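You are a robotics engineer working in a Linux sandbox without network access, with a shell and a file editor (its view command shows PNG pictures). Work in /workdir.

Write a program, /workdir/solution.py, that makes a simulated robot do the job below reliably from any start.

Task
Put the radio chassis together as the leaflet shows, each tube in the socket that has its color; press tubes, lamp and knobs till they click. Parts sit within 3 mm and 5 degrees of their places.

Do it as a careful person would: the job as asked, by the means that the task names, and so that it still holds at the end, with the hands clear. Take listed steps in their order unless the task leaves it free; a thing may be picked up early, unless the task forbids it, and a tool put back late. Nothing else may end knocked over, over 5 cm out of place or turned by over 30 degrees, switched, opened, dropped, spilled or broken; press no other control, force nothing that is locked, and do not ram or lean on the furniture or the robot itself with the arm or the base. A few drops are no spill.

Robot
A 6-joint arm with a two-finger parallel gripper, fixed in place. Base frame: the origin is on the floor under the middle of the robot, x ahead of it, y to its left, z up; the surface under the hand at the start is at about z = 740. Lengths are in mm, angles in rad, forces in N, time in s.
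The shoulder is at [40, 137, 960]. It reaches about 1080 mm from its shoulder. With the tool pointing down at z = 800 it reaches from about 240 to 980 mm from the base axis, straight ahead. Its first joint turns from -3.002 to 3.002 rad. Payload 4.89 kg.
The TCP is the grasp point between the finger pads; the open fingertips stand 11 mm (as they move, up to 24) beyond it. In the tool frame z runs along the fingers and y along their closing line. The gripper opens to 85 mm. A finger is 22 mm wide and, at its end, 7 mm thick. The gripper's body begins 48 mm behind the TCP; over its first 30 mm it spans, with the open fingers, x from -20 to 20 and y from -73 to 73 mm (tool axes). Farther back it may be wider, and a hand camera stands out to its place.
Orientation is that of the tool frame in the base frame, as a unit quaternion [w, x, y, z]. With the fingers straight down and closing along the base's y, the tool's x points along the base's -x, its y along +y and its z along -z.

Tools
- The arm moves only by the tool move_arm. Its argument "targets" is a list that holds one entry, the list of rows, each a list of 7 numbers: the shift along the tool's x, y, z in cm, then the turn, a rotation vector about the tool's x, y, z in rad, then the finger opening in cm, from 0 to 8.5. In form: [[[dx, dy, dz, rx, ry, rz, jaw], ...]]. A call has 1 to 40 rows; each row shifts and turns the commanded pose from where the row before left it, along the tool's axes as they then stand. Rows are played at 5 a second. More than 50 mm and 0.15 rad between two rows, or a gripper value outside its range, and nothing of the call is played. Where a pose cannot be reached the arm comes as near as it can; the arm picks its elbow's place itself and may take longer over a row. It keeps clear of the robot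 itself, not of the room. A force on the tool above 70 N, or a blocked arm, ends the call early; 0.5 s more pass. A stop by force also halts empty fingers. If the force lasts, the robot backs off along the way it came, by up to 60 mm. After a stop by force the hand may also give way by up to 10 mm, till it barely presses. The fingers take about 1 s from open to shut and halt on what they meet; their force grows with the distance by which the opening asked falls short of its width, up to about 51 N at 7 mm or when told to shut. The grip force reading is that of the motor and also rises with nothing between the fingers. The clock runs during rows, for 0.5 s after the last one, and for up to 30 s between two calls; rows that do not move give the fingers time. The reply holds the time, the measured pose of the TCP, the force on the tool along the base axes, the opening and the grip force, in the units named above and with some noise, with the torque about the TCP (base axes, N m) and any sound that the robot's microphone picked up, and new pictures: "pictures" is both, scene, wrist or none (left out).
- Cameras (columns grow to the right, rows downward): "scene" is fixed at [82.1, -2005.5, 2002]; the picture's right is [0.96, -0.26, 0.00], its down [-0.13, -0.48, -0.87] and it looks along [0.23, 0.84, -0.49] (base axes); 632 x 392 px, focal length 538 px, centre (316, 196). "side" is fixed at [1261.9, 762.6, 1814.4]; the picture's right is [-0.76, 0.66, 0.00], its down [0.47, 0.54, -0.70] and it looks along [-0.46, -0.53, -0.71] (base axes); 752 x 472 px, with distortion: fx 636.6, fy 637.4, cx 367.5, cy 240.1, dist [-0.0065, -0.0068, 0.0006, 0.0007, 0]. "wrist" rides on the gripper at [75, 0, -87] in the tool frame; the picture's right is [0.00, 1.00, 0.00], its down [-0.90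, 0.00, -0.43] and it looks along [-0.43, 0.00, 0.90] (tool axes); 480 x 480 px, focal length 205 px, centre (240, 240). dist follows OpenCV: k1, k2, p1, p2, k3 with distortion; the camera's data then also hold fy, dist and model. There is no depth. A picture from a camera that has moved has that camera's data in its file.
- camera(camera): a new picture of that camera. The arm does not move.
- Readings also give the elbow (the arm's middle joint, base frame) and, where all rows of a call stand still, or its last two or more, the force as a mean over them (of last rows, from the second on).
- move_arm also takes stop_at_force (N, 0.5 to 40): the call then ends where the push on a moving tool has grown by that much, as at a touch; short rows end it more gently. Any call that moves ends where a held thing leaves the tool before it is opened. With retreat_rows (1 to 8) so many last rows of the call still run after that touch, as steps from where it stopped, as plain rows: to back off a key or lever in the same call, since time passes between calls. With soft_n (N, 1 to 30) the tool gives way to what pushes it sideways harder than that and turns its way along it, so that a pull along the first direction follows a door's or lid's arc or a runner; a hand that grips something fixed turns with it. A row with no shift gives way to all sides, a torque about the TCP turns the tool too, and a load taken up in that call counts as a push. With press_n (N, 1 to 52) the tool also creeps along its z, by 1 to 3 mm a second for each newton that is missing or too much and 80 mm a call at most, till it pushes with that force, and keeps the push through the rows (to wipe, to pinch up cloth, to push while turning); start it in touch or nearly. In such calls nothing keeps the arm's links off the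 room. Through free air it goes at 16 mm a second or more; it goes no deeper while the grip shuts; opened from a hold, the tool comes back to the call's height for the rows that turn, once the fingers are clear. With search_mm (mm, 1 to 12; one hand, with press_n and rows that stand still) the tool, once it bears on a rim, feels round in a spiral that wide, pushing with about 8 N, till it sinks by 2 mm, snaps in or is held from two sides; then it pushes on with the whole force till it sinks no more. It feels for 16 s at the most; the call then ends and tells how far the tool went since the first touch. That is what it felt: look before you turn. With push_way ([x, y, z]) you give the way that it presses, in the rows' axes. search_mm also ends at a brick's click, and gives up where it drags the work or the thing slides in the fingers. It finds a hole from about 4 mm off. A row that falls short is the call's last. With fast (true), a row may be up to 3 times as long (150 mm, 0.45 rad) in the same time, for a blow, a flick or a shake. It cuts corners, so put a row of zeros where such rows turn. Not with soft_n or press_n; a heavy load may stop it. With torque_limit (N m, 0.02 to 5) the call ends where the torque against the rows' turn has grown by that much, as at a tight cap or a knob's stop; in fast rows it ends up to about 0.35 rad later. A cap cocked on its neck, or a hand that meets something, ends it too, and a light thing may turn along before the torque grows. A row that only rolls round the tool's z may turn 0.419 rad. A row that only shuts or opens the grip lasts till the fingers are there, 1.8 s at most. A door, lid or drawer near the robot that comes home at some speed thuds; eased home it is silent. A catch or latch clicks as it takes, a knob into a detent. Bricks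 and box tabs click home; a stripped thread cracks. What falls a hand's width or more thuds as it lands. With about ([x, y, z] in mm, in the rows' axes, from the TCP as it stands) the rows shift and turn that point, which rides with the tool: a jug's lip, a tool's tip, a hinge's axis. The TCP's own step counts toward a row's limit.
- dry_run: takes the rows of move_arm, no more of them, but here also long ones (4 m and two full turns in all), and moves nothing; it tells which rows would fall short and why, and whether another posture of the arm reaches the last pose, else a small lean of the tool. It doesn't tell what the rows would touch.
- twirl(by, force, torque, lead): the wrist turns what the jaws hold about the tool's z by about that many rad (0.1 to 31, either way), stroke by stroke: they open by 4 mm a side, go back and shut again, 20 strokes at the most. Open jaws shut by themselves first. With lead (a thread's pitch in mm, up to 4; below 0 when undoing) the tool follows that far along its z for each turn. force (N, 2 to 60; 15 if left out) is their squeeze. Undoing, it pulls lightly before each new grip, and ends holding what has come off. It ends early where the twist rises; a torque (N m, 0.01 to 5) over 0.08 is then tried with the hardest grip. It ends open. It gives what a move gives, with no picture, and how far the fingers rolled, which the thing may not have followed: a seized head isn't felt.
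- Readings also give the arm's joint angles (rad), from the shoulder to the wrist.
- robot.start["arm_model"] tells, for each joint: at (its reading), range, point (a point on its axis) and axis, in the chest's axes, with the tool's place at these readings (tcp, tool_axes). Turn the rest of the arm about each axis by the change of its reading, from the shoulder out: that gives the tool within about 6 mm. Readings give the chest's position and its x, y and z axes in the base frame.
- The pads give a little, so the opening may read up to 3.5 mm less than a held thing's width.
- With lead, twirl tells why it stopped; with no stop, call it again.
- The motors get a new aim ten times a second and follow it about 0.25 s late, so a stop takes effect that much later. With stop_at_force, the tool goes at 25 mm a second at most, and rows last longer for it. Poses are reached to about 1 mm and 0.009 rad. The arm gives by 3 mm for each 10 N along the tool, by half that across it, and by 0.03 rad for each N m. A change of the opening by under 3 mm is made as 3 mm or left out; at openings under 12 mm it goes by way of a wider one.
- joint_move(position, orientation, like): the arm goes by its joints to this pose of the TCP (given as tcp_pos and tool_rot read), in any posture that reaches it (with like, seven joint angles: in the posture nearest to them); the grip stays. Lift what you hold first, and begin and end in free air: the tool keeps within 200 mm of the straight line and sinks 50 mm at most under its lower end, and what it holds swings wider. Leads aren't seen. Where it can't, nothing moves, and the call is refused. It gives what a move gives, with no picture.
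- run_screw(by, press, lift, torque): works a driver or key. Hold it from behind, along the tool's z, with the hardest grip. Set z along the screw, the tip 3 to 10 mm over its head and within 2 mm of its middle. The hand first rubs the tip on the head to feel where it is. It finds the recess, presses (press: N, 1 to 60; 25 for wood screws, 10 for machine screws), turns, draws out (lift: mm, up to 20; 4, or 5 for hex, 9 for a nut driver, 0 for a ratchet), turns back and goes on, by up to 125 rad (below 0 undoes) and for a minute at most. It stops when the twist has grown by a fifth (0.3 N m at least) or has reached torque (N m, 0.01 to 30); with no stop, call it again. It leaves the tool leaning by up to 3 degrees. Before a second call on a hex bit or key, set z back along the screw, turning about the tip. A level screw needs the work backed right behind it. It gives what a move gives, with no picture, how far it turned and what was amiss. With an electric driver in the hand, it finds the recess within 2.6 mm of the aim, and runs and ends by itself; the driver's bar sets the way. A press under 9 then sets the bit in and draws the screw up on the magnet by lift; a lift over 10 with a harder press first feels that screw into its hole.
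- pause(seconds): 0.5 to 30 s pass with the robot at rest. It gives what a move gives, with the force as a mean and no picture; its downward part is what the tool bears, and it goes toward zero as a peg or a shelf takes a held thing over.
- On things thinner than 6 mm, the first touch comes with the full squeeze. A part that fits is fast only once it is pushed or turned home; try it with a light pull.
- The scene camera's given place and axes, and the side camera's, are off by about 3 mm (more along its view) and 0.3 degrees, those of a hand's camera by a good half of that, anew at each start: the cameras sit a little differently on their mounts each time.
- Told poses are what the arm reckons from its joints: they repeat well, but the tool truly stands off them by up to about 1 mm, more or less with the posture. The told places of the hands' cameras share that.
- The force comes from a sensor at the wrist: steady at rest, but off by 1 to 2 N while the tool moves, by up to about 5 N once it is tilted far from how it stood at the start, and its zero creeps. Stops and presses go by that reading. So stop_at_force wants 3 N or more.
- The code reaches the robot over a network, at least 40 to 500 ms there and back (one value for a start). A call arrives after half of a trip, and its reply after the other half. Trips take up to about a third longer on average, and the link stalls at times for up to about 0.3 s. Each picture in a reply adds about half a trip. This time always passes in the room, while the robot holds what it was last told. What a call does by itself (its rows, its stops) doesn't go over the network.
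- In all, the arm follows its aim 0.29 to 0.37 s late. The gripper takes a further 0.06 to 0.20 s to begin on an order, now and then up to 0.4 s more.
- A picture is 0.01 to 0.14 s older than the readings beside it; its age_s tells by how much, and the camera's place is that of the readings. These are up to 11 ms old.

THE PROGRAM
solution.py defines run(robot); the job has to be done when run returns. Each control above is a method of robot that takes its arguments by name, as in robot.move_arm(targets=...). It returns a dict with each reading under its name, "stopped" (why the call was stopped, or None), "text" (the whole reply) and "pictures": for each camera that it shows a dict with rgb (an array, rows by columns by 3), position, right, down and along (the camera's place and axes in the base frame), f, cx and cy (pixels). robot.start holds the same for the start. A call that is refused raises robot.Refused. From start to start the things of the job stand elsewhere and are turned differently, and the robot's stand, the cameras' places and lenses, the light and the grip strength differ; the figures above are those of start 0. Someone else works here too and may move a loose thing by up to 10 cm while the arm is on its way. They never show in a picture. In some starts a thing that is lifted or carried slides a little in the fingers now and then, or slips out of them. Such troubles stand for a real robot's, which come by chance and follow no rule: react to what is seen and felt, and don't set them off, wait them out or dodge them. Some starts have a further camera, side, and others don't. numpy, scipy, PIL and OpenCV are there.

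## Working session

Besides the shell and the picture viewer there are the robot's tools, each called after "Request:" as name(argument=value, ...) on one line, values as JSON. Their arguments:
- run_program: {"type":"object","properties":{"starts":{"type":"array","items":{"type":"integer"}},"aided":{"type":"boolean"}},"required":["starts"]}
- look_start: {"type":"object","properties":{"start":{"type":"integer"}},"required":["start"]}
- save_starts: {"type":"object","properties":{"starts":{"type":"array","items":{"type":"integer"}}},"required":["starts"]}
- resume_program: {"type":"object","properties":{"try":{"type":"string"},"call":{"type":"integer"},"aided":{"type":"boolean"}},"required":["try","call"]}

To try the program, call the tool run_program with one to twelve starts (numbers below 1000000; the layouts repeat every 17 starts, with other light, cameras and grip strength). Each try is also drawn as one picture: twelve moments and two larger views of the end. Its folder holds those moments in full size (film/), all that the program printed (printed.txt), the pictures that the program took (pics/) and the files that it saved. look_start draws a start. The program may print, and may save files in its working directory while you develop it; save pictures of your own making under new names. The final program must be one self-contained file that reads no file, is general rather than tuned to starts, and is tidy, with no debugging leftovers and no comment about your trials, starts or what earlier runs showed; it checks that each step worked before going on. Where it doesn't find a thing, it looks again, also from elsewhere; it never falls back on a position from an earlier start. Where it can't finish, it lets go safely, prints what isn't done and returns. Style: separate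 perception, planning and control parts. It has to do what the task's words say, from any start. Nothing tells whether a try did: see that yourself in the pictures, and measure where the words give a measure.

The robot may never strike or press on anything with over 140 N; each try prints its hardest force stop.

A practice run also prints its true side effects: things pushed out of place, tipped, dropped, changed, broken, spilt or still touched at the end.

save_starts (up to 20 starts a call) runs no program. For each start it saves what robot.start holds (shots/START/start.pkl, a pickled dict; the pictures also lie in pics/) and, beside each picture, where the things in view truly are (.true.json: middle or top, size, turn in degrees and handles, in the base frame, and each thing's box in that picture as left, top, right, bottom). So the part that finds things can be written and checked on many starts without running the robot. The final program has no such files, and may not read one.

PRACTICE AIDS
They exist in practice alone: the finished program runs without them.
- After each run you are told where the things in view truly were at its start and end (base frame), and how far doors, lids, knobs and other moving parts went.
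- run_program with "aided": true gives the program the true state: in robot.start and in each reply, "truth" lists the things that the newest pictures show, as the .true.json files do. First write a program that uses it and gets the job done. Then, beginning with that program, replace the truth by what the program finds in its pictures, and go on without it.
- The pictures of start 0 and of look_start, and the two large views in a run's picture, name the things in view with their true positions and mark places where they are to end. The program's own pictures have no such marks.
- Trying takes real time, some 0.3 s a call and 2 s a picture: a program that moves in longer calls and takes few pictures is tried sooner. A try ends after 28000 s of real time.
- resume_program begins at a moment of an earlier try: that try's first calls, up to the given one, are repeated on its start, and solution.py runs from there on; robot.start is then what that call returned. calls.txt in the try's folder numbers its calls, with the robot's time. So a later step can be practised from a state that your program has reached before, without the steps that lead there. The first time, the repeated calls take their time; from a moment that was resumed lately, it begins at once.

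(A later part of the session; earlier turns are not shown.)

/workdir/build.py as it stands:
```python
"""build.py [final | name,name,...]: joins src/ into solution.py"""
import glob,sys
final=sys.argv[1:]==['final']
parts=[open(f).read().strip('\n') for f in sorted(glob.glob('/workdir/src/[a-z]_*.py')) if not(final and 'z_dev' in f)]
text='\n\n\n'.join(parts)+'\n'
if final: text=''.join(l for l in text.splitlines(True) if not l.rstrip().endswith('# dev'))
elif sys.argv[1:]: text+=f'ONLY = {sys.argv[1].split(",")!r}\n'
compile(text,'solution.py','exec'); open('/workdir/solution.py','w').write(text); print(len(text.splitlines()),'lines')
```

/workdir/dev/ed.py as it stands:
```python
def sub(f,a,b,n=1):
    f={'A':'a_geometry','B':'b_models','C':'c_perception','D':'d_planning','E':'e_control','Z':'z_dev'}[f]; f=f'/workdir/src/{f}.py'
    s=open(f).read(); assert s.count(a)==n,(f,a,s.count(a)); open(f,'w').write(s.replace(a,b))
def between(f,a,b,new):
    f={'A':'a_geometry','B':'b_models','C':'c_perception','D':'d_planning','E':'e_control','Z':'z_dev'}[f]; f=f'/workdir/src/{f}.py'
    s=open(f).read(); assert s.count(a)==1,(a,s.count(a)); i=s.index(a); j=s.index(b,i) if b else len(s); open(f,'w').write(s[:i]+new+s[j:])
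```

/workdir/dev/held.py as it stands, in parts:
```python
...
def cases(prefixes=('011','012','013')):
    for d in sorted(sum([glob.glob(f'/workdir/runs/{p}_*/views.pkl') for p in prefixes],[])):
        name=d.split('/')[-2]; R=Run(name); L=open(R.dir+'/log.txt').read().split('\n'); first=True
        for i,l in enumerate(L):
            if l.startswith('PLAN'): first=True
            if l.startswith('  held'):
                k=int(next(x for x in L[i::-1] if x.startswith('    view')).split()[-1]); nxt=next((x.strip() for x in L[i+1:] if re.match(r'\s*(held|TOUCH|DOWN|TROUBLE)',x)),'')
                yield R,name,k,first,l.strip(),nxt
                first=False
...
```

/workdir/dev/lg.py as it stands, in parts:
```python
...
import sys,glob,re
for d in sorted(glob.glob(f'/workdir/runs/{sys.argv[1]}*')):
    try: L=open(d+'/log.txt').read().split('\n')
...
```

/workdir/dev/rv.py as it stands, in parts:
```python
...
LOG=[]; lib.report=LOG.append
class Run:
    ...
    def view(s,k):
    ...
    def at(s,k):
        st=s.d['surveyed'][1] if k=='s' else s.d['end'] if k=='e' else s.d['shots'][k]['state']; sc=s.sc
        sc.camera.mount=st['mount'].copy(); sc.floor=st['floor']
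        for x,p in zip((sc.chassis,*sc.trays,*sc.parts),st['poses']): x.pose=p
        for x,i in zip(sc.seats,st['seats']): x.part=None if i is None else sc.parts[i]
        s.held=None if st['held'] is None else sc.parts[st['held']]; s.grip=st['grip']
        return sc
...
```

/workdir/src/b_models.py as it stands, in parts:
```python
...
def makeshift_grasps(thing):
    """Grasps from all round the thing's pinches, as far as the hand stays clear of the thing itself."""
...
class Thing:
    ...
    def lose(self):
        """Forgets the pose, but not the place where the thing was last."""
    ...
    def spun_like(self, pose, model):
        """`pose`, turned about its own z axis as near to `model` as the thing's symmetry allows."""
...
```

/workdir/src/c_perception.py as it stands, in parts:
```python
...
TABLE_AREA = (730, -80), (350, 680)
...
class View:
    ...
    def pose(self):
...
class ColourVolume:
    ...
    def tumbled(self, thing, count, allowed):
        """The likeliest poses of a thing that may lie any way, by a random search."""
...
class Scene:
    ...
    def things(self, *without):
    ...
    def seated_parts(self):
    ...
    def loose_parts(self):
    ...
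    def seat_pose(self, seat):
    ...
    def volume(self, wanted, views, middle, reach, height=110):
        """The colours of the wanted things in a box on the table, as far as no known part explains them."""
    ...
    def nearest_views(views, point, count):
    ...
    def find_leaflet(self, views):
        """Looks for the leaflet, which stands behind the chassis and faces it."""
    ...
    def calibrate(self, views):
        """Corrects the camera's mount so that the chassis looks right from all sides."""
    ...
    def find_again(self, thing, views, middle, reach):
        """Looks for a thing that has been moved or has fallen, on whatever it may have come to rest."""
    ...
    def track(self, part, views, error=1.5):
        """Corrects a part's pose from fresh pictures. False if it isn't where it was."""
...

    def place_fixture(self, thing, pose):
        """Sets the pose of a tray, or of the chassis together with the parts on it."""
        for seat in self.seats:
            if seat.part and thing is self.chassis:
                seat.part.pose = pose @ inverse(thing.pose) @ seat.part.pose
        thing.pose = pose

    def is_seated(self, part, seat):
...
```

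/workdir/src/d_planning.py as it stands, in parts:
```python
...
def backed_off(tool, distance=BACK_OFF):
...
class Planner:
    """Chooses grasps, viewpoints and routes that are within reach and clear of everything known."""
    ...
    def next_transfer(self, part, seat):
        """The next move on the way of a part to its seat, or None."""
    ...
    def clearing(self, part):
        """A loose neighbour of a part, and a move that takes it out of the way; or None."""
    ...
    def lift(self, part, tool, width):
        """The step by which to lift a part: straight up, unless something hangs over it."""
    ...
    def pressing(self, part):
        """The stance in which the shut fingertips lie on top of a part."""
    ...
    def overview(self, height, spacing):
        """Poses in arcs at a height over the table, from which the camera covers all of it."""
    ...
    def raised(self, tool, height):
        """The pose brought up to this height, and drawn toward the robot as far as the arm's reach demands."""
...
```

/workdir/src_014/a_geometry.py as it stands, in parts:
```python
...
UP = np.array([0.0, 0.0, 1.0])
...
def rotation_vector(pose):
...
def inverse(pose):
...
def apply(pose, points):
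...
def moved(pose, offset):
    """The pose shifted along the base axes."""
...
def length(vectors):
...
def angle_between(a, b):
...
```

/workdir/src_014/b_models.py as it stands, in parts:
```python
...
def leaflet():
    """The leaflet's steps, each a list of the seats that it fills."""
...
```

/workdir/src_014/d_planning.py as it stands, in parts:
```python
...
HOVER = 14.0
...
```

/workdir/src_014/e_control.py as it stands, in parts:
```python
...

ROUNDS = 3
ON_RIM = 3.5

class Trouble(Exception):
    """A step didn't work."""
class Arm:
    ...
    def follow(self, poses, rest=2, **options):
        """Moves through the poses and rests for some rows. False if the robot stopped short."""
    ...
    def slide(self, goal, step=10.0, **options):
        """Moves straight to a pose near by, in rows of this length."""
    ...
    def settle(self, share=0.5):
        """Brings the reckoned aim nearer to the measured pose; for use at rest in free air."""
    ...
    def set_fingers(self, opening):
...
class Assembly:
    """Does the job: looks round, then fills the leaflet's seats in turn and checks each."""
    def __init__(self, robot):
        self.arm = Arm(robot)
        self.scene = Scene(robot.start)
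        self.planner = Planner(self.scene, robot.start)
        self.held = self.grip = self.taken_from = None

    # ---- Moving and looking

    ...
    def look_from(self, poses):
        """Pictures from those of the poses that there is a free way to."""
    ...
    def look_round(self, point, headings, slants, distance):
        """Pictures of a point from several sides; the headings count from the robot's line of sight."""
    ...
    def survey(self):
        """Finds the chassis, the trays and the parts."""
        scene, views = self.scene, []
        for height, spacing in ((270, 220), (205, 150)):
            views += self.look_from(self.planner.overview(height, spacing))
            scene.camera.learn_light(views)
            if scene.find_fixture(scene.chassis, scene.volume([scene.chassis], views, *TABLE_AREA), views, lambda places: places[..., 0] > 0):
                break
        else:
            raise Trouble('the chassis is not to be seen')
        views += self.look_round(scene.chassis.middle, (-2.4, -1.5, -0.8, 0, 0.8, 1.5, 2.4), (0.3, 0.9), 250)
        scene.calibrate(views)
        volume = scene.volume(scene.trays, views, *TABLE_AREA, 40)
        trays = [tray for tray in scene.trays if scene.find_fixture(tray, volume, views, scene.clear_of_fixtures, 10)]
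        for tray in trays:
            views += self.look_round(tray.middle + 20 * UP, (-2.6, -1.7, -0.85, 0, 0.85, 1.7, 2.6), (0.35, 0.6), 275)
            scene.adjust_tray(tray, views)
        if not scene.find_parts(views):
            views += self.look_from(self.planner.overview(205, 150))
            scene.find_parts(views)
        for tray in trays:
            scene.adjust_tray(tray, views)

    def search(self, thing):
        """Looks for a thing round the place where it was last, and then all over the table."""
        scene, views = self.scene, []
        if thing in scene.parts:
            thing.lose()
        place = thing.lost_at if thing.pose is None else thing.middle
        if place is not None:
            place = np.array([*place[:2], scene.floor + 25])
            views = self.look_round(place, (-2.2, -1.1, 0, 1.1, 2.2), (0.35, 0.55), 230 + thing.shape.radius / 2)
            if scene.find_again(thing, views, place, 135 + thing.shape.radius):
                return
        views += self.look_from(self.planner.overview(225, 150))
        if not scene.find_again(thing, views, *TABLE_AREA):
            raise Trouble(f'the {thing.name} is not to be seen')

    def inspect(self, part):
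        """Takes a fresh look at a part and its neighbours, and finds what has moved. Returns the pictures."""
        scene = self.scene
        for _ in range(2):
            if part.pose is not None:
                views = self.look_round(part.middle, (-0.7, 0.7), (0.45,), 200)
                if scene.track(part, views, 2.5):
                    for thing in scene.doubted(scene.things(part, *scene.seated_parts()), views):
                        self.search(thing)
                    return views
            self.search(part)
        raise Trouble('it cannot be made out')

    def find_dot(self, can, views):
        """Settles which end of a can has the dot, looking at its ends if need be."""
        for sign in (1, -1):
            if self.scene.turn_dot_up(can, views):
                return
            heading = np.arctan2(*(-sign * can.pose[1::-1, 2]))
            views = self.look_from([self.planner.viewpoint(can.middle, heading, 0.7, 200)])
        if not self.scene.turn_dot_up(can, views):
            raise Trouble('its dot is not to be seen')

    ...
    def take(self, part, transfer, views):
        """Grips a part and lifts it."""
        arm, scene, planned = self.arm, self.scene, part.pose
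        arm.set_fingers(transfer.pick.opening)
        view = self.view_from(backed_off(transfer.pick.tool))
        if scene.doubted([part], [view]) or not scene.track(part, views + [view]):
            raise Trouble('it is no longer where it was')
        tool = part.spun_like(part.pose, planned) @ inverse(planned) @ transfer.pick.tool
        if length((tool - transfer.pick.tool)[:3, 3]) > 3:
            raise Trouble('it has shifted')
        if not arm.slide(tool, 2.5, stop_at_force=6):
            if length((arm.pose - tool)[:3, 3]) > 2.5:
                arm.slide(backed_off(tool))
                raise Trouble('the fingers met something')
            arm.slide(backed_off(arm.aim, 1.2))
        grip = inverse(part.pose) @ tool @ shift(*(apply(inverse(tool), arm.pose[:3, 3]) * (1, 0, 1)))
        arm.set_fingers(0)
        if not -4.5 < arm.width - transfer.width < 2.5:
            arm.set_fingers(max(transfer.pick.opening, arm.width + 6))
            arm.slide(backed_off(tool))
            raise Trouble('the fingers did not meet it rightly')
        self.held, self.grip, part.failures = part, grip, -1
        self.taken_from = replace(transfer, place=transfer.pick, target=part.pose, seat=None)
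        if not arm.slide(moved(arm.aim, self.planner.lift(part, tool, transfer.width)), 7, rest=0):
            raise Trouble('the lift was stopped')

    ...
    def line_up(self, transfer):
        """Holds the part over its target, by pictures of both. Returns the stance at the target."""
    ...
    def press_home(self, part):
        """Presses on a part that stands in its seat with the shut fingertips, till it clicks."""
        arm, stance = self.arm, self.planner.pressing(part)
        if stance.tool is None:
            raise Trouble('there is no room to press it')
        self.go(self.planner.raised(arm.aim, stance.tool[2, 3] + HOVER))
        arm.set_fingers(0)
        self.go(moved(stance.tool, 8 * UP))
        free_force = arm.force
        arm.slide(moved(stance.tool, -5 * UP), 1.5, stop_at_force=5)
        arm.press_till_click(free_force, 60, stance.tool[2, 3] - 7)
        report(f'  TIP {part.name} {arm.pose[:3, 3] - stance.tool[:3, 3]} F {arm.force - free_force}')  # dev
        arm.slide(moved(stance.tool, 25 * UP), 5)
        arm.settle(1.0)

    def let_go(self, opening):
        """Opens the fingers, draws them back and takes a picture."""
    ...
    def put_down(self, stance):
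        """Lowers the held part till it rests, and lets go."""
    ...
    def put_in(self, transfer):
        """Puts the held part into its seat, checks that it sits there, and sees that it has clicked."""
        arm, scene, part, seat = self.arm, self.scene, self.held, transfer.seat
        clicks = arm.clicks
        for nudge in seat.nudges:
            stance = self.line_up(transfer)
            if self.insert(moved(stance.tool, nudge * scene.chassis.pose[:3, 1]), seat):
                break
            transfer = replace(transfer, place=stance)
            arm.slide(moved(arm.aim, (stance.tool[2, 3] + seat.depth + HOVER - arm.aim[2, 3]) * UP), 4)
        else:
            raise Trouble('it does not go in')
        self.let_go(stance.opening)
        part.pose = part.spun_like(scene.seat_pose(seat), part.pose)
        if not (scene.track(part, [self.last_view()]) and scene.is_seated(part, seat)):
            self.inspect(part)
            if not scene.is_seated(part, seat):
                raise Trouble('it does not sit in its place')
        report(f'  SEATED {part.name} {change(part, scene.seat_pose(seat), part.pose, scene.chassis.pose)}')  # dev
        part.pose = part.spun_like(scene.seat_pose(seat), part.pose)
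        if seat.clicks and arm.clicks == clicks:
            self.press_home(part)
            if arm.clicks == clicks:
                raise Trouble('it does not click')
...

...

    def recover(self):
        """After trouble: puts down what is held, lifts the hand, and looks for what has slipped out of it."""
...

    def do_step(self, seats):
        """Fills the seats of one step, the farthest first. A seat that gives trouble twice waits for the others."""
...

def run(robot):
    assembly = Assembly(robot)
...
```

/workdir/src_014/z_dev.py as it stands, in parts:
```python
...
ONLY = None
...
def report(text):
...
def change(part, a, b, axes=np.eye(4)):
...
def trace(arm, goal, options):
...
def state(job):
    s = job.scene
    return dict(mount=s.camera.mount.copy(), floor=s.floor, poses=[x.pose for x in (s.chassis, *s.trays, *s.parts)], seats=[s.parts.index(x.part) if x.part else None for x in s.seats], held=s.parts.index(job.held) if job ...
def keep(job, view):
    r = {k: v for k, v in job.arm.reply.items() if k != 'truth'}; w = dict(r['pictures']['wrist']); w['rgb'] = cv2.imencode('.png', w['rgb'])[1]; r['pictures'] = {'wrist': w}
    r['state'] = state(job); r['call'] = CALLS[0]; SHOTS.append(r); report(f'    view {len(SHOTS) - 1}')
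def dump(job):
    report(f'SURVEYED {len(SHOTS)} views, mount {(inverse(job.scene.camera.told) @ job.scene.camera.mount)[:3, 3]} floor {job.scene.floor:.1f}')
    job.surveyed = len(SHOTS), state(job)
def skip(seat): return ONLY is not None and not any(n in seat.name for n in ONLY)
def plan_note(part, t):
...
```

```bash
cd /workdir/dev; python - <<'E'
from ed import *
sub('E',"ROUNDS = 3\n","ATTEMPTS = 8\n")
sub('E','''        scene.calibrate(views)
''','''        scene.calibrate(views)
        scene.find_leaflet(views)
''')
between('E','    def search(self, thing):','    def find_dot','''    def search(self, thing):
        """Looks for a thing round the place where it was last, and then all over the table. Returns the pictures."""
        scene, views = self.scene, []
        if thing in scene.parts:
            thing.lose()
        place = thing.lost_at if thing.pose is None else thing.middle
        if place is not None:
            place, reach = np.array([*place[:2], scene.floor + 25]), 135 + thing.shape.radius
            views = self.look_round(place, (-2.2, -1.1, 0, 1.1, 2.2), (0.35, 0.55), 230 + thing.shape.radius / 2)
            displaced = scene.drop_doubted(scene.things(thing, scene.chassis, *scene.trays), views)
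            found = scene.find_again(thing, views, place, reach)
            for part in displaced:
                scene.find_again(part, views, part.lost_at, 100 + part.shape.radius)
            if found:
                return views
        views += self.look_round(scene.chassis.middle, (-2.6, -1.6, -0.5, 0.5, 1.6, 2.6), (0.1, 0.45), 260)
        views += self.look_from(self.planner.overview(225, 150))
        if not (scene.find_again(thing, views, scene.chassis.middle, (190, 250)) or scene.find_again(thing, views, *TABLE_AREA)):
            raise Trouble(f'the {thing.name} is not to be seen')
        return views

    def inspect(self, part):
        """Takes a fresh look at a part and its neighbours, and finds what has moved. Returns the pictures."""
        scene = self.scene
        views = [] if part.pose is None else self.look_round(part.middle, (-0.7, 0.7), (0.45,), 200)
        if not (views and scene.track(part, views, 2.5)):
            earlier = scene.nearest_views(self.search(part), part.middle, 5)
            views = self.look_round(part.middle, (-0.7, 0.7), (0.3,), 200)
            if scene.doubted([part], views) or not scene.track(part, earlier + views):
                part.lose()
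                raise Trouble('it cannot be made out')
        for thing in scene.doubted(scene.things(part, *scene.seated_parts()), views):
            self.search(thing)
        return views

''')
sub('E','''                arm.slide(backed_off(tool))
                raise Trouble('the fingers met something')''','''                part.shunned.append(tool)
                arm.slide(backed_off(tool))
                raise Trouble('the fingers met something')''')
sub('E','''            arm.set_fingers(max(transfer.pick.opening, arm.width + 6))
''','''            part.shunned.append(tool)
            arm.set_fingers(max(transfer.pick.opening, arm.width + 6))
''')
sub('E','''        if scene.doubted([part], [view]) or not scene.track(part, views + [view]):
            raise Trouble('it is no longer where it was')
''','''        if scene.doubted([part], [view]):
            raise Trouble('it is no longer where it was')
        scene.track(part, views + [view])
''')
between('E','''        report(f'  SEATED {part.name}''','    def recover','''        self.secure(part, seat, arm.clicks > clicks)

    def secure(self, part, seat, clicked):
        """Presses a part that stands in its seat home if need be, and counts the seat as filled."""
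        scene = self.scene
        report(f'  SEATED {part.name} {change(part, scene.seat_pose(seat), part.pose, scene.chassis.pose)}')  # dev
        part.pose = part.spun_like(scene.seat_pose(seat), part.pose)
        if seat.clicks and not clicked and not self.press_home(part) and seat not in self.silent:
            self.silent.append(seat)
            raise Trouble('it does not click')
        seat.part = part

    def fill(self, seat):
        """Brings a part to a seat, by way of the table if it has to be taken anew."""
        scene = self.scene
        parts = [part for part in scene.loose_parts() if part.name == seat.name]
        part = min(parts, key=lambda part: part.failures - (0 if part.pose is None else 0.5 * part.pose[2, 2]))
        part.failures += 1
        for _ in range(5):
            views = self.inspect(part)
            if part.name == 'coil can':
                self.find_dot(part, views)
            if scene.is_seated(part, seat):
                return self.secure(part, seat, False)
            transfer = self.planner.next_transfer(part, seat)
            taken, transfer = (part, transfer) if transfer or part.failures < 2 else self.planner.clearing(part) or (part, None)
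            if transfer is None:
                raise Trouble('there is no way to take it')
            plan_note(taken, transfer)  # dev
            self.take(taken, transfer, views)
            if transfer.seat:
                return self.put_in(transfer)
            self.put_down(self.line_up(transfer))
        raise Trouble('it cannot be brought into a fitting pose')

''')
sub('E','''        """Presses on a part that stands in its seat with the shut fingertips, till it clicks."""
        arm, stance = self.arm, self.planner.pressing(part)
''','''        """Presses on a part that stands in its seat with the shut fingertips. True if it clicks."""
        arm, stance, clicks = self.arm, self.planner.pressing(part), self.arm.clicks
''')
sub('E','''        arm.slide(moved(stance.tool, 25 * UP), 5)
        arm.settle(1.0)
''','''        arm.slide(moved(stance.tool, 25 * UP), 5)
        arm.settle(1.0)
        return arm.clicks > clicks
''')
sub('E','''        self.held = self.grip = self.taken_from = None
''','''        self.held = self.grip = self.taken_from = None
        self.silent = []
''')
between('E','    def do_step(self','def run(robot)','''    def next_seat(self):
        """The farthest empty seat of the first unfinished step. One that gave trouble twice waits for the others."""
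        for seats in self.scene.steps:
            empty = [seat for seat in seats if seat.part is None]
            empty = [seat for seat in empty if not skip(seat)]  # dev
            if empty:
                return min(empty, key=lambda seat: (seat.failures // 2, -seat.place[0]))
        return None

    def check_result(self):
        """Looks at the chassis with the hand clear, and frees the seats whose parts don't sit in them."""
        views = self.look_round(self.scene.chassis.middle, (-1.4, 0, 1.4), (0.35,), 290)
        self.scene.drop_doubted(self.scene.seated_parts(), views)

    def work(self):
        self.survey()
        dump(self)  # dev
        while (seat := self.next_seat()) and seat.failures < ATTEMPTS:
            try:
                self.fill(seat)
                if self.next_seat() is None:
                    self.check_result()
            except Trouble as trouble:
                print(f'{seat.name}: {trouble}')
                report(f'TROUBLE {seat.name}: {trouble}')  # dev
                with suppress(Trouble):
                    self.recover()
            seat.failures += 1


''')
sub('C','''    def place_fixture(self''','''    def drop_doubted(self, parts, views):
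        """Forgets the poses of the parts that are doubted, and frees their seats. Returns those parts."""
        doubted = self.doubted(parts, views)
        for part in doubted:
            report(f'DISPLACED {part.name}')  # dev
            part.lose()
        for seat in self.seats:
            if seat.part in doubted:
                seat.part = None
        return doubted

    def place_fixture(self''')
sub('Z','''def skip(seat): return ONLY is not None and not any(n in seat.name for n in ONLY)''','''DROPS = 0
def skip(seat): return (ONLY is not None and not any(n in seat.name for n in ONLY)) or (DROPS and seat.failures >= 4)
plain_line_up, DROPPED = Assembly.line_up, []
def line_up_with_drop(job, transfer):
    if DROPS and transfer.seat and job.held not in DROPPED:
        DROPPED.append(job.held); arm = job.arm; rng = np.random.default_rng(int(arm.reply['t'] * 100))
        route = job.planner.route(arm.aim, moved(transfer.place.tool, (transfer.seat.depth + HOVER) * UP), arm.width, job.held, job.grip)
        if route is not None and rng.random() < DROPS:
            k = max(2, int(len(route) * rng.uniform(0.25, 1)))
            if k > 30: arm.follow(route[:k - 30 + 1], rest=0); route, k = route[k - 30 + 1:], 29
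            poses = np.array([arm.aim, *route[:k + 2]]); steps = inverse(poses[:-1]) @ poses[1:]
            rows = np.c_[steps[:, :3, 3] / 10, rotation_vector(steps), np.where(np.arange(len(steps)) >= k - 2, min(8.5, arm.width / 10 + 0.8), 0)]
            arm.reply = arm.robot.move_arm(targets=[rows.tolist()]); trace(arm, poses[-1], {}); arm.aim = arm.pose
            report(f'DROP {job.held.name} at {k}/{len(route)} chassis frame {apply(inverse(job.scene.chassis.pose), arm.pose[:3, 3]).round()}')
            arm.slide(job.planner.raised(arm.aim, job.scene.floor + 170), 5); arm.set_fingers(0)
            raise Trouble('practice drop')
    return plain_line_up(job, transfer)
Assembly.line_up = line_up_with_drop''')
sub('Z',"r = {k: v for k, v in job.arm.reply.items() if k != 'truth'}","r = dict(job.arm.reply)")
sub('Z',"floor=s.floor,","floor=s.floor, leaflet=s.leaflet.pose,")
E
sed -i "s/sc.floor=st\['floor'\]/sc.floor=st['floor']; sc.leaflet.pose=st.get('leaflet')/" rv.py
cd ..; python - <<'E'
s=open('build.py').read()
s=s.replace("elif sys.argv[1:]:","elif sys.argv[1:] and sys.argv[1].startswith('drops'): text+=f'DROPS = {sys.argv[1][5:] or 1}\\n'\nelif sys.argv[1:]:").replace('[final |','[final | drops[prob] |')
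open('build.py','w').write(s)
E
cd dev; cat > t44.py <<'E'
from rv import *
def tryit(sc,r,p):
    pl=Planner(sc,r.start); seat=[s for s in sc.seats if s.name==p.name and s.part is None][0]
    t0=time.time(); t=pl.next_transfer(p,seat); LOG.clear()
    if t: plan_note(p,t); LOG.append((t.pick.cost,pl.lift(p,t.pick.tool,t.width)))
    print(LOG, round(time.time()-t0,1))
if __name__=='__main__':
  for name,pn,i,ks,c in (('014_start306','capacitor',0,range(33,38),(844,-8,765)),('014_start310','coil can',None,range(38,43),(857,-164,765))):
    r=Run(name); sc=r.at('s'); sc.find_leaflet([r.view(k) for k in range(16)]); L=sc.leaflet.pose
    sc=r.at(ks[0]); sc.leaflet.pose=L; p=[p for p in sc.parts if p.pose is None][0]; LOG.clear(); t=time.time()
    V=[r.view(k) for k in ks]; print(sc.find_again(p,V,np.array(c,float),135+p.shape.radius),LOG,time.time()-t)
    vol=sc.volume([p],V,np.array(c,float),135+p.shape.radius,150); t=time.time()
    P=vol.tumbled(p,30,sc.before_leaflet); print(time.time()-t,[(round(length(apply(q,p.shape.middle)-p.middle)),round(np.degrees(angle_between(q[:3,2],p.pose[:3,2])))) for q in P[:8]])
    tryit(sc,r,p)
  for p in sc.parts: t=time.time(); print(p.name,len(makeshift_grasps(p)),len(p.pinches)*144,'%.1f'%(time.time()-t))
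E
python t44.py
```

```text
True ['  found capacitor 0.88 [931.8  69.3 750.7] tilt 90.0 az -70 yaw -160.2', '  track capacitor True 0.67 n444 foot [ 0.   0.  -0.1] deg [-0. -0.  0.]'] 2.8890507221221924
0.20104694366455078 [(2, 0), (9, 154), (10, 26), (11, 24), (26, 81), (28, 119), (30, 93), (29, 111)]
['PLAN capacitor [931.8  69.3 750.7] tilt 89.9 az -70 yaw -160.3 lean 0>0 stage cost 6.4 open 31 w 21', (np.float64(0.4989938630570509), array([ 0.,  0., 35.]))] 9.0
True ['  found coil can 0.93 [ 810.5 -131.3  799.7] tilt 78.6 az 133 yaw 125.8', '  track coil can True 0.73 n463 foot [-0.   0.  -0.1] deg [0.1 0.1 0. ]'] 3.1246354579925537
0.17241835594177246 [(31, 117), (3, 36), (35, 114), (15, 131), (11, 92), (8, 146), (7, 9), (24, 38)]
['PLAN coil can [ 810.5 -131.3  799.7] tilt 78.5 az 133 yaw 126.0 lean 12>0 stage cost 0.5 open 76 w 60', (np.float64(0.07096162424088104), array([ 0.,  0., 35.]))] 10.3
dial plate 4368 5472 2.5
speaker 2474 4608 1.3
coil can 2592 2592 0.8
coil can 2592 2592 0.8
capacitor 1152 1152 0.3
red tube 838 1008 0.2
green tube 962 1008 0.2
gold tube 838 1008 0.2
white tube 610 864 0.2
black tube 567 864 0.2
lamp 714 864 0.2
large knob 720 720 0.2
small knob 720 720 0.1
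small knob 720 720 0.1
shield 888 1152 0.4
shield 888 1152 0.4
```

```bash
cd /workdir; python build.py drops
```

```text
2034 lines
```

Request:
run_program(starts=[324,329,333,337], aided=true)

```text
start 324: the program ran to its end; ended at 3393 s after 803 calls; force stops 0; side effects: none; picture: runs/015_start324/film.png
truly, at the start (base frame, mm): radio chassis middle [788.0, -166.0, 785.0], turned -95.0 degrees; tube shield middle [509.0, 223.0, 775.0], turned 50.0 degrees; coil can middle [706.0, -525.0, 776.0], turned 63.0 degrees; tube shield middle [507.0, 100.0, 775.0], turned 147.0 degrees; coil can middle [639.0, -607.0, 754.0], turned 26.0 degrees; filter capacitor middle [572.0, 122.0, 779.0], turned 107.0 degrees; radio speaker middle [686.0, -397.0, 788.0], turned -90.0 degrees; dial plate middle [610.0, -455.0, 760.0], turned -90.0 degrees; gold radio tube middle [763.0, 209.0, 755.0], turned -12.0 degrees; red radio tube middle [685.0, 213.0, 785.0], turned -90.0 degrees; green radio tube middle [685.0, 57.0, 779.0], turned -90.0 degrees; white radio tube middle [791.0, 103.0, 758.0], turned 139.0 degrees; black radio tube middle [615.0, 213.0, 791.0], turned -90.0 degrees; dial lamp middle [501.0, 12.0, 747.0], turned 180.0 degrees; small radio knob middle [495.0, -541.0, 752.0], turned 155.0 degrees; large tuning knob middle [538.0, -358.0, 755.0], turned -76.0 degrees
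truly, at the end (base frame, mm): radio chassis middle [788.0, -166.0, 785.0], turned -95.0 degrees; tube shield middle [532.0, 303.0, 760.0], turned 2.0 degrees; coil can middle [810.0, -109.0, 803.0], turned -5.0 degrees; tube shield middle [802.0, -48.0, 809.0], turned -109.0 degrees; coil can middle [786.0, -228.0, 810.0], turned 175.0 degrees; filter capacitor middle [854.0, -122.0, 813.0], turned 86.0 degrees; radio speaker middle [606.0, -161.0, 763.0], turned 179.0 degrees; dial plate middle [611.0, -456.0, 760.0], turned -88.0 degrees; gold radio tube middle [803.0, -49.0, 821.0], turned -122.0 degrees; red radio tube middle [1061.0, 345.0, 755.0], turned -7.0 degrees; green radio tube middle [781.0, -288.0, 815.0], turned 79.0 degrees; white radio tube middle [861.0, -54.0, 825.0], turned -57.0 degrees; black radio tube middle [848.0, -189.0, 827.0], turned -102.0 degrees; dial lamp middle [731.0, -173.0, 795.0], turned -6.0 degrees; small radio knob middle [495.0, -541.0, 752.0], turned 155.0 degrees; large tuning knob middle [538.0, -358.0, 755.0], turned -76.0 degrees
capacitor: practice drop
coil can: practice drop
coil can: the lift was stopped
coil can: the arm stopped on its way
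coil can: practice drop
black tube: practice drop
white tube: practice drop
green tube: practice drop
red tube: practice drop
red tube: there is no way to take it
gold tube: practice drop
red tube: there is no way to take it
red tube: there is no way to take it
shield: practice drop
shield: it cannot be made out
shield: practice drop
coil can: the arm stopped on its way
coil can: it does not sit in its place
shield: it cannot be made out
shield: there is no free place to look from
lamp: practice drop
speaker: practice drop
speaker: the arm stopped on its way
speaker: the arm stopped on its way
speaker: the arm stopped on its way
dial plate: the arm stopped on its way
dial plate: the arm stopped on its way
dial plate: the arm stopped on its way
dial plate: the arm stopped on its way
small knob: the arm stopped on its way
small knob: the arm stopped on its way
large knob: the arm stopped on its way
large knob: the arm stopped on its way
small knob: the arm stopped on its way
small knob: the arm stopped on its way
small knob: the arm stopped on its way
small knob: the arm stopped on its way
large knob: the arm stopped on its way
large knob: the arm stopped on its way
small knob: the arm stopped on its way
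small knob: the arm stopped on its way
not done: ['coil can', 'red tube', 'shield', 'speaker', 'dial plate', 'small knob', 'large knob', 'small knob']
calls 803 views 434 t 3393 cpu 325 mem 742

start 329: the program ran to its end; ended at 3955 s after 1008 calls; force stops 0; side effects: wr shield1 on the floor; picture: runs/015_start329/film.png
truly, at the start (base frame, mm): radio chassis middle [896.0, -63.0, 785.0], turned -90.0 degrees; tube shield middle [610.0, 361.0, 772.0], turned 109.0 degrees; coil can middle [782.0, -383.0, 776.0], turned -90.0 degrees; tube shield middle [608.0, 204.0, 775.0], turned 18.0 degrees; coil can middle [793.0, -457.0, 776.0], turned 26.0 degrees; filter capacitor middle [665.0, 231.0, 779.0], turned 179.0 degrees; radio speaker middle [786.0, -297.0, 788.0], turned -90.0 degrees; dial plate middle [710.0, -355.0, 760.0], turned -90.0 degrees; gold radio tube middle [887.0, 330.0, 755.0], turned -171.0 degrees; red radio tube middle [785.0, 313.0, 785.0], turned -90.0 degrees; green radio tube middle [845.0, 255.0, 755.0], turned 50.0 degrees; white radio tube middle [785.0, 235.0, 789.0], turned -90.0 degrees; black radio tube middle [715.0, 313.0, 791.0], turned -90.0 degrees; dial lamp middle [589.0, 272.0, 747.0], turned 169.0 degrees; small radio knob middle [647.0, -231.0, 752.0], turned -33.0 degrees; large tuning knob middle [631.0, -379.0, 755.0], turned 176.0 degrees
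truly, at the end (base frame, mm): radio chassis middle [896.0, -63.0, 785.0], turned -90.0 degrees; tube shield middle [901.0, -65.0, 809.0], turned 2.0 degrees; coil can middle [901.0, -5.0, 810.0], turned -1.0 degrees; tube shield middle [-146.0, 391.0, 20.0], turned 67.0 degrees; coil can middle [899.0, -125.0, 810.0], turned 89.0 degrees; filter capacitor middle [958.0, -14.0, 813.0], turned 93.0 degrees; radio speaker middle [839.0, 35.0, 822.0], turned -90.0 degrees; dial plate middle [838.0, -109.0, 816.0], turned -90.0 degrees; gold radio tube middle [901.0, 55.0, 821.0], turned 147.0 degrees; red radio tube middle [900.0, -65.0, 821.0], turned 174.0 degrees; green radio tube middle [899.0, -185.0, 815.0], turned 17.0 degrees; white radio tube middle [959.0, 54.0, 825.0], turned -155.0 degrees; black radio tube middle [958.0, -82.0, 827.0], turned -169.0 degrees; dial lamp middle [840.0, -75.0, 795.0], turned 74.0 degrees; small radio knob middle [832.0, -179.0, 829.0], turned -89.0 degrees; large tuning knob middle [833.0, -117.0, 829.0], turned -158.0 degrees
capacitor: practice drop
coil can: practice drop
coil can: it does not sit in its place
coil can: there is no free way
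coil can: practice drop
black tube: practice drop
white tube: practice drop
green tube: practice drop
green tube: it does not sit in its place
red tube: practice drop
gold tube: practice drop
shield: practice drop
shield: it cannot be made out
shield: it cannot be made out
shield: the shield is not to be seen
shield: it cannot be made out
lamp: the fingers did not meet it rightly
lamp: practice drop
speaker: practice drop
dial plate: practice drop
small knob: practice drop
small knob: it does not sit in its place
large knob: practice drop
small knob: practice drop
not done: ['shield']
calls 1008 views 507 t 3955 cpu 371 mem 718

start 333: the program ran to its end; ended at 3497 s after 870 calls; force stops 1, the hardest at 70 N; side effects: none; picture: runs/015_start333/film.png
truly, at the start (base frame, mm): radio chassis middle [822.0, -68.0, 785.0], turned -87.0 degrees; tube shield middle [586.0, 333.0, 775.0], turned -91.0 degrees; coil can middle [719.0, -385.0, 776.0], turned -89.0 degrees; tube shield middle [586.0, 107.0, 773.0], turned -47.0 degrees; coil can middle [564.0, -372.0, 776.0], turned 164.0 degrees; filter capacitor middle [616.0, 240.0, 779.0], turned 4.0 degrees; radio speaker middle [722.0, -299.0, 788.0], turned -89.0 degrees; dial plate middle [646.0, -359.0, 760.0], turned -89.0 degrees; gold radio tube middle [787.0, 166.0, 754.0], turned -28.0 degrees; red radio tube middle [735.0, 313.0, 785.0], turned -90.0 degrees; green radio tube middle [735.0, 157.0, 779.0], turned -90.0 degrees; white radio tube middle [787.0, 292.0, 758.0], turned 172.0 degrees; black radio tube middle [665.0, 313.0, 791.0], turned -90.0 degrees; dial lamp middle [598.0, 209.0, 753.0], turned 53.0 degrees; small radio knob middle [576.0, -432.0, 755.0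], turned -89.0 degrees; large tuning knob middle [584.0, -249.0, 755.0], turned 64.0 degrees
truly, at the end (base frame, mm): radio chassis middle [822.0, -68.0, 785.0], turned -87.0 degrees; tube shield middle [827.0, -70.0, 809.0], turned -132.0 degrees; coil can middle [823.0, -10.0, 810.0], turned -87.0 degrees; tube shield middle [818.0, 49.0, 809.0], turned -56.0 degrees; coil can middle [829.0, -130.0, 810.0], turned -86.0 degrees; filter capacitor middle [881.0, -15.0, 813.0], turned -18.0 degrees; radio speaker middle [759.0, 25.0, 821.0], turned -87.0 degrees; dial plate middle [767.0, -118.0, 816.0], turned -87.0 degrees; gold radio tube middle [819.0, 50.0, 821.0], turned -75.0 degrees; red radio tube middle [826.0, -70.0, 821.0], turned 67.0 degrees; green radio tube middle [834.0, -190.0, 815.0], turned 75.0 degrees; white radio tube middle [635.0, 51.0, 758.0], turned 110.0 degrees; black radio tube middle [885.0, -82.0, 827.0], turned 95.0 degrees; dial lamp middle [767.0, -84.0, 795.0], turned -152.0 degrees; small radio knob middle [758.0, -48.0, 829.0], turned -91.0 degrees; large tuning knob middle [763.0, -126.0, 829.0], turned 86.0 degrees
capacitor: practice drop
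coil can: practice drop
coil can: practice drop
black tube: practice drop
white tube: practice drop
white tube: the white tube is not to be seen
green tube: practice drop
red tube: practice drop
gold tube: practice drop
white tube: the white tube is not to be seen
white tube: the white tube is not to be seen
shield: practice drop
shield: practice drop
shield: it cannot be made out
lamp: practice drop
lamp: it does not click
speaker: practice drop
dial plate: practice drop
small knob: practice drop
small knob: it is no longer where it was
large knob: practice drop
small knob: practice drop
not done: ['white tube']
calls 870 views 442 t 3497 cpu 372 mem 752

start 337: the program ran to its end; ended at 3056 s after 785 calls; force stops 0; side effects: none; picture: runs/015_start337/film.png
truly, at the start (base frame, mm): radio chassis middle [795.0, -113.0, 785.0], turned -84.0 degrees; tube shield middle [540.0, 260.0, 775.0], turned -90.0 degrees; coil can middle [682.0, -433.0, 776.0], turned -90.0 degrees; tube shield middle [536.0, 122.0, 775.0], turned 125.0 degrees; coil can middle [643.0, -564.0, 754.0], turned -38.0 degrees; filter capacitor middle [580.0, 181.0, 779.0], turned -131.0 degrees; radio speaker middle [686.0, -347.0, 788.0], turned -90.0 degrees; dial plate middle [610.0, -405.0, 760.0], turned -90.0 degrees; gold radio tube middle [738.0, 273.0, 754.0], turned 5.0 degrees; red radio tube middle [748.0, 203.0, 754.0], turned -47.0 degrees; green radio tube middle [746.0, 156.0, 753.0], turned -32.0 degrees; white radio tube middle [685.0, 185.0, 789.0], turned -90.0 degrees; black radio tube middle [615.0, 263.0, 791.0], turned -90.0 degrees; dial lamp middle [540.0, 185.0, 761.0], turned -90.0 degrees; small radio knob middle [540.0, -493.0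, 755.0], turned 58.0 degrees; large tuning knob middle [516.0, -294.0, 755.0], turned 141.0 degrees
truly, at the end (base frame, mm): radio chassis middle [795.0, -113.0, 785.0], turned -84.0 degrees; tube shield middle [789.0, 4.0, 809.0], turned -97.0 degrees; coil can middle [805.0, -174.0, 810.0], turned 6.0 degrees; tube shield middle [800.0, -114.0, 809.0], turned 113.0 degrees; coil can middle [794.0, -54.0, 810.0], turned 96.0 degrees; filter capacitor middle [852.0, -58.0, 813.0], turned 166.0 degrees; radio speaker middle [728.0, -21.0, 822.0], turned -84.0 degrees; dial plate middle [742.0, -165.0, 816.0], turned -84.0 degrees; gold radio tube middle [788.0, 5.0, 821.0], turned 54.0 degrees; red radio tube middle [800.0, -115.0, 821.0], turned 64.0 degrees; green radio tube middle [1080.0, 144.0, 753.0], turned -173.0 degrees; white radio tube middle [846.0, 10.0, 825.0], turned -38.0 degrees; black radio tube middle [859.0, -125.0, 827.0], turned -58.0 degrees; dial lamp middle [741.0, -131.0, 795.0], turned -68.0 degrees; small radio knob middle [730.0, -96.0, 829.0], turned -10.0 degrees; large tuning knob middle [738.0, -173.0, 829.0], turned -145.0 degrees
capacitor: practice drop
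coil can: practice drop
coil can: practice drop
black tube: practice drop
white tube: practice drop
green tube: there is no way to take it
green tube: there is no way to take it
red tube: practice drop
gold tube: practice drop
green tube: there is no way to take it
green tube: there is no way to take it
shield: practice drop
shield: practice drop
lamp: practice drop
speaker: practice drop
dial plate: practice drop
small knob: practice drop
large knob: practice drop
large knob: it cannot be brought into a fitting pose
small knob: practice drop
not done: ['green tube']
calls 785 views 352 t 3056 cpu 323 mem 715
```

```bash
cd /workdir; cat > dev/dl.py <<'E'
"""dl.py prefix: drop log"""
import sys,glob,re
for d in sorted(glob.glob(f'/workdir/runs/{sys.argv[1]}*')):
    print('==',d[-12:]); out=''; on=False; view=None
    for l in open(d+'/log.txt'):
        t=re.sub(r'\s+',' ',l.strip())
        if t.startswith('view '): view=t.split()[1]
        if t.startswith('SURVEYED'): on=True
        if not on: continue
        if t.startswith('DROP'): out+='\n'+re.sub(r' at | chassis frame ',' ',t[5:]).replace('.','')+f' v{view}:'
        elif 'left the tool' in t: out+='\n REAL SLIP'
        elif t.startswith('found'):
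            m=re.search(r'found (.*?) (\d\.\d+) (?:\[ ?(\S+) (\S+) (\S+) ?\] tilt (\S+))?',t); out+=f" <{m[1][:5]} {m[2]} "+(' '.join(str(round(float(x))) for x in m.groups()[2:])+f' v{view}' if m[3] else 'none')+'>'
        elif t.startswith('TROUBLE') and 'practice' not in t: out+=' !!'+t[8:13]+t[t.index(':'):][:28]+f' v{view}'
        elif t.startswith('DISPL'): out+=' '+t
        elif t.startswith('PLAN') and 'stage' in t: out+=' S'+t.split()[-1]
        elif t.startswith('SEATED'): out+=' OK'
    print(out[:int(sys.argv[2]) if sys.argv[2:] else 9999])
E
python dev/dl.py 015
```

```text
== 015_start324

capacitor 14/21 [ 47 63 165] v32: <capac 0.86 765 -45 815 0 v37> OK
coil can 9/19 [ -14 -173 157] v45: <coil  0.88 775 -505 755 87 v50> S28
 REAL SLIP !!coil : the lift was stopped v55 <coil  0.93 781 -497 755 89 v60> S28
 REAL SLIP !!coil : the arm stopped on its way v65 <coil  0.88 605 -155 755 91 v70> OK S28
coil can 29/55 [-45 -56 158] v88: <coil  0.88 755 -200 796 91 v93> S28 OK
black tube 16/24 [ 42 12 182] v107: <black 0.79 763 -121 800 91 v112> S25 OK
white tube 29/47 [ 50 158 165] v126: <white 0.81 912 114 759 84 v131> S35 OK
green tube 6/20 [-96 142 167] v144: <green 0.72 658 35 767 94 v149> OK
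red tube 10/22 [-59 166 176] v157: DISPLACED gold tube <red t 0.55 none> <gold  0.65 801 314 810 95 v162> <red t 0.55 none> <red t 0.73 1063 344 754 90 v188> !!red t: there is no way to take it v190 <gold  0.73 935 171 756 88 v197> S25
gold tube 13/49 [-169 -5 167] v204: <gold  0.74 603 -197 756 87 v209> OK !!red t: there is no way to take it v217 !!red t: there is no way to take it v219
shield 8/22 [-233 273 168] v222: <shiel 0.55 none> <shiel 0.55 none> <shiel 0.55 none> <shiel 0.59 735 101 893 98 v258> !!shiel: it cannot be made out v260
shield 14/17 [ 0 122 191] v263: DISPLACED coil can <shiel 0.55 none> <coil  0.82 833 -95 802 97 v268> <shiel 0.56 648 6 766 79 v294> S28
 REAL SLIP !!coil : the arm stopped on its way v303 <coil  0.90 618 -156 754 90 v308> <coil  0.85 809 -110 804 108 v322> !!coil : it does not sit in its pla v324 OK <shiel 0.72 548 228 871 90 v334> !!shiel: it cannot be made out v336 <shiel 0.55 none> <shiel 0.55 none> <shiel 0.64 1077 -516 776 92 v367> !!shiel: there is no free place to  v367 S30
lamp 30/44 [-92 -12 135] v375: <lamp 0.74 668 -120 748 89 v380> OK
speaker 11/19 [-77 27 200] v389: <speak 0.55 none> <speak 0.69 633 -334 781 72 v420> S82
 REAL SLIP !!speak: the arm stopped on its way v424 <speak 0.83 617 -217 758 127 v429> S82 !!speak: the arm stopped on its way v433 !!speak: the arm stopped on its way v433 !!dial : the arm stopped on its way v433 !!dial : the arm stopped on its way v433 !!dial : the arm stopped on its way v433 !!dial : the arm stopped on its way v433 !!small: the arm stopped on its way v433 !!small: the arm stopped on its way v433 !!large: the arm stopped on its way v433 !!large: the arm stopped on its way v433 !!small: the arm stopped on its way v433 !!small: the arm stopped on its way v433 !!small: the arm stopped on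 its way v433 !!small: the arm stopped on its way v433 !!large: the arm stopped on its way v433 !!large: the arm stopped on its way v433 !!small: the arm stopped on its way v433 !!small: the arm stopped on its way v433
== 015_start329

capacitor 11/37 [-170 244 164] v32: DISPLACED shield <capac 0.86 659 306 756 90 v37> <shiel 0.55 none> S21 OK
coil can 13/25 [ -35 -145 158] v49: <coil  0.92 898 -263 753 88 v54> S28 <coil  0.87 901 -150 804 88 v74> !!coil : it does not sit in its pla v76 !!coil : there is no free way v80 OK
coil can 8/20 [ -54 -246 157] v91: <coil  0.89 807 -416 774 180 v96> OK
black tube 10/39 [-148 319 183] v104: <black 0.69 707 374 761 100 v109> OK
white tube 21/35 [ 21 161 166] v117: <white 0.55 none> <white 0.60 1050 -217 891 125 v148> <white 0.73 945 446 758 82 v148> S35 OK S26
green tube 6/16 [-108 -50 151] v166: <green 0.77 666 -71 753 89 v171> DISPLACED coil can <green 0.62 947 -276 754 86 v187> <coil  0.90 901 -32 804 94 v187> !!green: it does not sit in its pla v189 S28 OK
red tube 14/22 [ -6 36 177] v202: <red t 0.55 none> <red t 0.75 853 190 755 88 v233> OK
gold tube 14/54 [-18 373 161] v241: <gold  0.86 946 389 754 88 v246> OK S26 OK
shield 19/23 [ -6 10 189] v264: <shiel 0.74 834 29 810 0 v269> OK <shiel 0.77 492 40 889 90 v279> <shiel 0.55 none> <shiel 0.60 454 -247 900 92 v305> !!shiel: it cannot be made out v307 <shiel 0.55 none> <shiel 0.55 none> <shiel 0.56 567 -681 914 88 v338> !!shiel: it cannot be made out v340 <shiel 0.76 436 -526 810 90 v345> <shiel 0.55 none> <shiel 0.55 none> !!shiel: the shield is not to be se v371 <shiel 0.57 572 -640 863 90 v376> !!shiel: it cannot be made out v378 S30 !!lamp:: the fingers did not meet i v381 <lamp 0.82 569 330 747 82 v388>
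lamp 14/46 [-274 290 140] v391: <lamp 0.76 602 258 752 56 v396>
speaker 9/19 [-93 -46 200] v399: <speak 0.87 874 -257 757 127 v404> S82 S82 OK OK
dial plate 6/17 [-146 -219 129] v426: <dial  0.87 713 -354 761 0 v431> OK
small knob 12/14 [ -63 -113 133] v439: <small 0.68 785 -202 752 86 v444> S17 <small 0.76 788 -323 759 92 v463> !!small: it does not sit in its pla v465
large knob 6/17 [-219 -259 132] v468: <large 0.97 631 -377 755 1 v473> OK S17 OK
small knob 10/23 [-164 -140 139] v492: <small 0.89 695 -250 757 90 v497> OK
== 015_start333

capacitor 5/21 [-160 293 165] v32: <capac 0.77 616 241 780 1 v37> OK
coil can 8/21 [-168 -197 157] v45: <coil  0.88 533 -384 760 92 v50> OK
coil can 12/26 [ -55 -108 173] v58: <coil  0.82 775 -246 772 144 v63> OK
black tube 10/24 [-45 207 183] v71: DISPLACED shield <black 0.70 626 117 764 74 v76> <shiel 0.77 579 100 773 10 v76> S25 OK S35
white tube 10/17 [ 40 111 180] v92: <white 0.55 none> <white 0.55 none> <white 0.55 none> <white 0.55 none> <white 0.55 none> <white 0.55 none> !!white: the white tube is not to b v154
green tube 9/21 [-34 56 166] v157: DISPLACED gold tube <green 0.75 867 121 754 90 v162> <gold  0.82 906 126 755 88 v162> S24 OK
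red tube 9/22 [-35 214 175] v176: <red t 0.72 705 280 768 89 v181> S29 OK S29
gold tube 8/15 [-22 106 161] v198: <gold  0.78 709 27 755 88 v203> S78 OK <white 0.55 none> <white 0.55 none> <white 0.55 none> !!white: the white tube is not to b v243 <white 0.55 none> <white 0.55 none> <white 0.55 none> !!white: the white tube is not to b v274
shield 18/21 [ 1 2 191] v277: <shiel 0.70 784 0 810 0 v282> OK
shield 4/14 [-212 176 168] v290: <shiel 0.55 none> <shiel 0.55 none> <shiel 0.60 410 320 864 70 v321> <shiel 0.60 492 144 827 58 v328> !!shiel: it cannot be made out v330 <shiel 0.56 547 57 761 92 v335> OK S9
lamp 29/31 [-78 -12 91] v348: <lamp 0.80 767 -83 797 2 v353> OK !!lamp:: it does not click v355
speaker 4/18 [-123 -201 200] v358: <speak 0.80 722 -300 788 4 v363> OK OK
dial plate 8/16 [-105 -124 130] v373: <dial  0.92 660 -332 762 1 v378> OK
small knob 5/16 [-238 -313 133] v387: <small 0.92 575 -431 756 4 v392> !!small: it is no longer where it w v395 <small 0.91 630 -352 755 1 v402>
large knob 3/13 [-242 -161 133] v403: <large 0.91 586 -249 756 5 v408> OK OK
small knob 11/23 [-157 -246 136] v421: <small 0.98 705 -472 878 90 v426> <small 0.93 584 -325 759 88 v433> OK
== 015_start337

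capacitor 13/21 [ 35 80 164] v32: DISPLACED green tube <capac 0.55 none> <green 0.55 none> <capac 0.55 none> <capac 0.85 938 165 750 91 v63> OK
coil can 25/26 [ 4 -60 115] v71: <coil  0.98 621 -150 770 179 v78> OK
coil can 12/50 [-192 -397 161] v87: <coil  0.96 639 -576 752 91 v92> OK
black tube 19/24 [ 61 -17 181] v101: <black 0.79 844 -96 824 0 v106> OK
white tube 14/16 [ 63 120 124] v114: <white 0.94 1014 142 758 91 v119> S35 OK <green 0.55 none> <green 0.55 none> <green 0.78 1081 145 754 89 v159> !!green: there is no way to take it v161 !!green: there is no way to take it v163
red tube 29/43 [-14 32 180] v166: DISPLACED coil can <red t 0.83 607 -147 778 0 v173> <coil  0.89 798 -68 802 93 v173> OK S28 OK
gold tube 21/43 [-17 240 169] v194: <gold  0.98 795 154 754 88 v199> OK !!green: there is no way to take it v206 !!green: there is no way to take it v208
shield 6/17 [-183 205 169] v211: <shiel 0.86 537 122 775 0 v216> OK
shield 9/17 [-94 242 178] v224: <shiel 0.85 618 177 783 0 v229> OK
lamp 15/21 [-57 -5 143] v237: <lamp 0.81 693 -55 756 0 v242> OK
speaker 16/18 [-72 100 180] v250: <speak 0.99 747 -18 809 71 v255> S82 OK
dial plate 7/17 [-146 -173 130] v267: <dial  1.00 621 -389 760 0 v272> OK
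small knob 10/15 [-105 -142 134] v280: <small 0.99 602 -328 754 180 v285> S25 OK
large knob 11/14 [-68 -55 130] v297: <large 0.98 636 -224 748 180 v302> S32 S32 S32 S32 S32 !!large: it cannot be brought into  v322
small knob 18/20 [-62 26 134] v325: <small 1.00 627 -64 751 90 v330> S25 OK S32 OK
```

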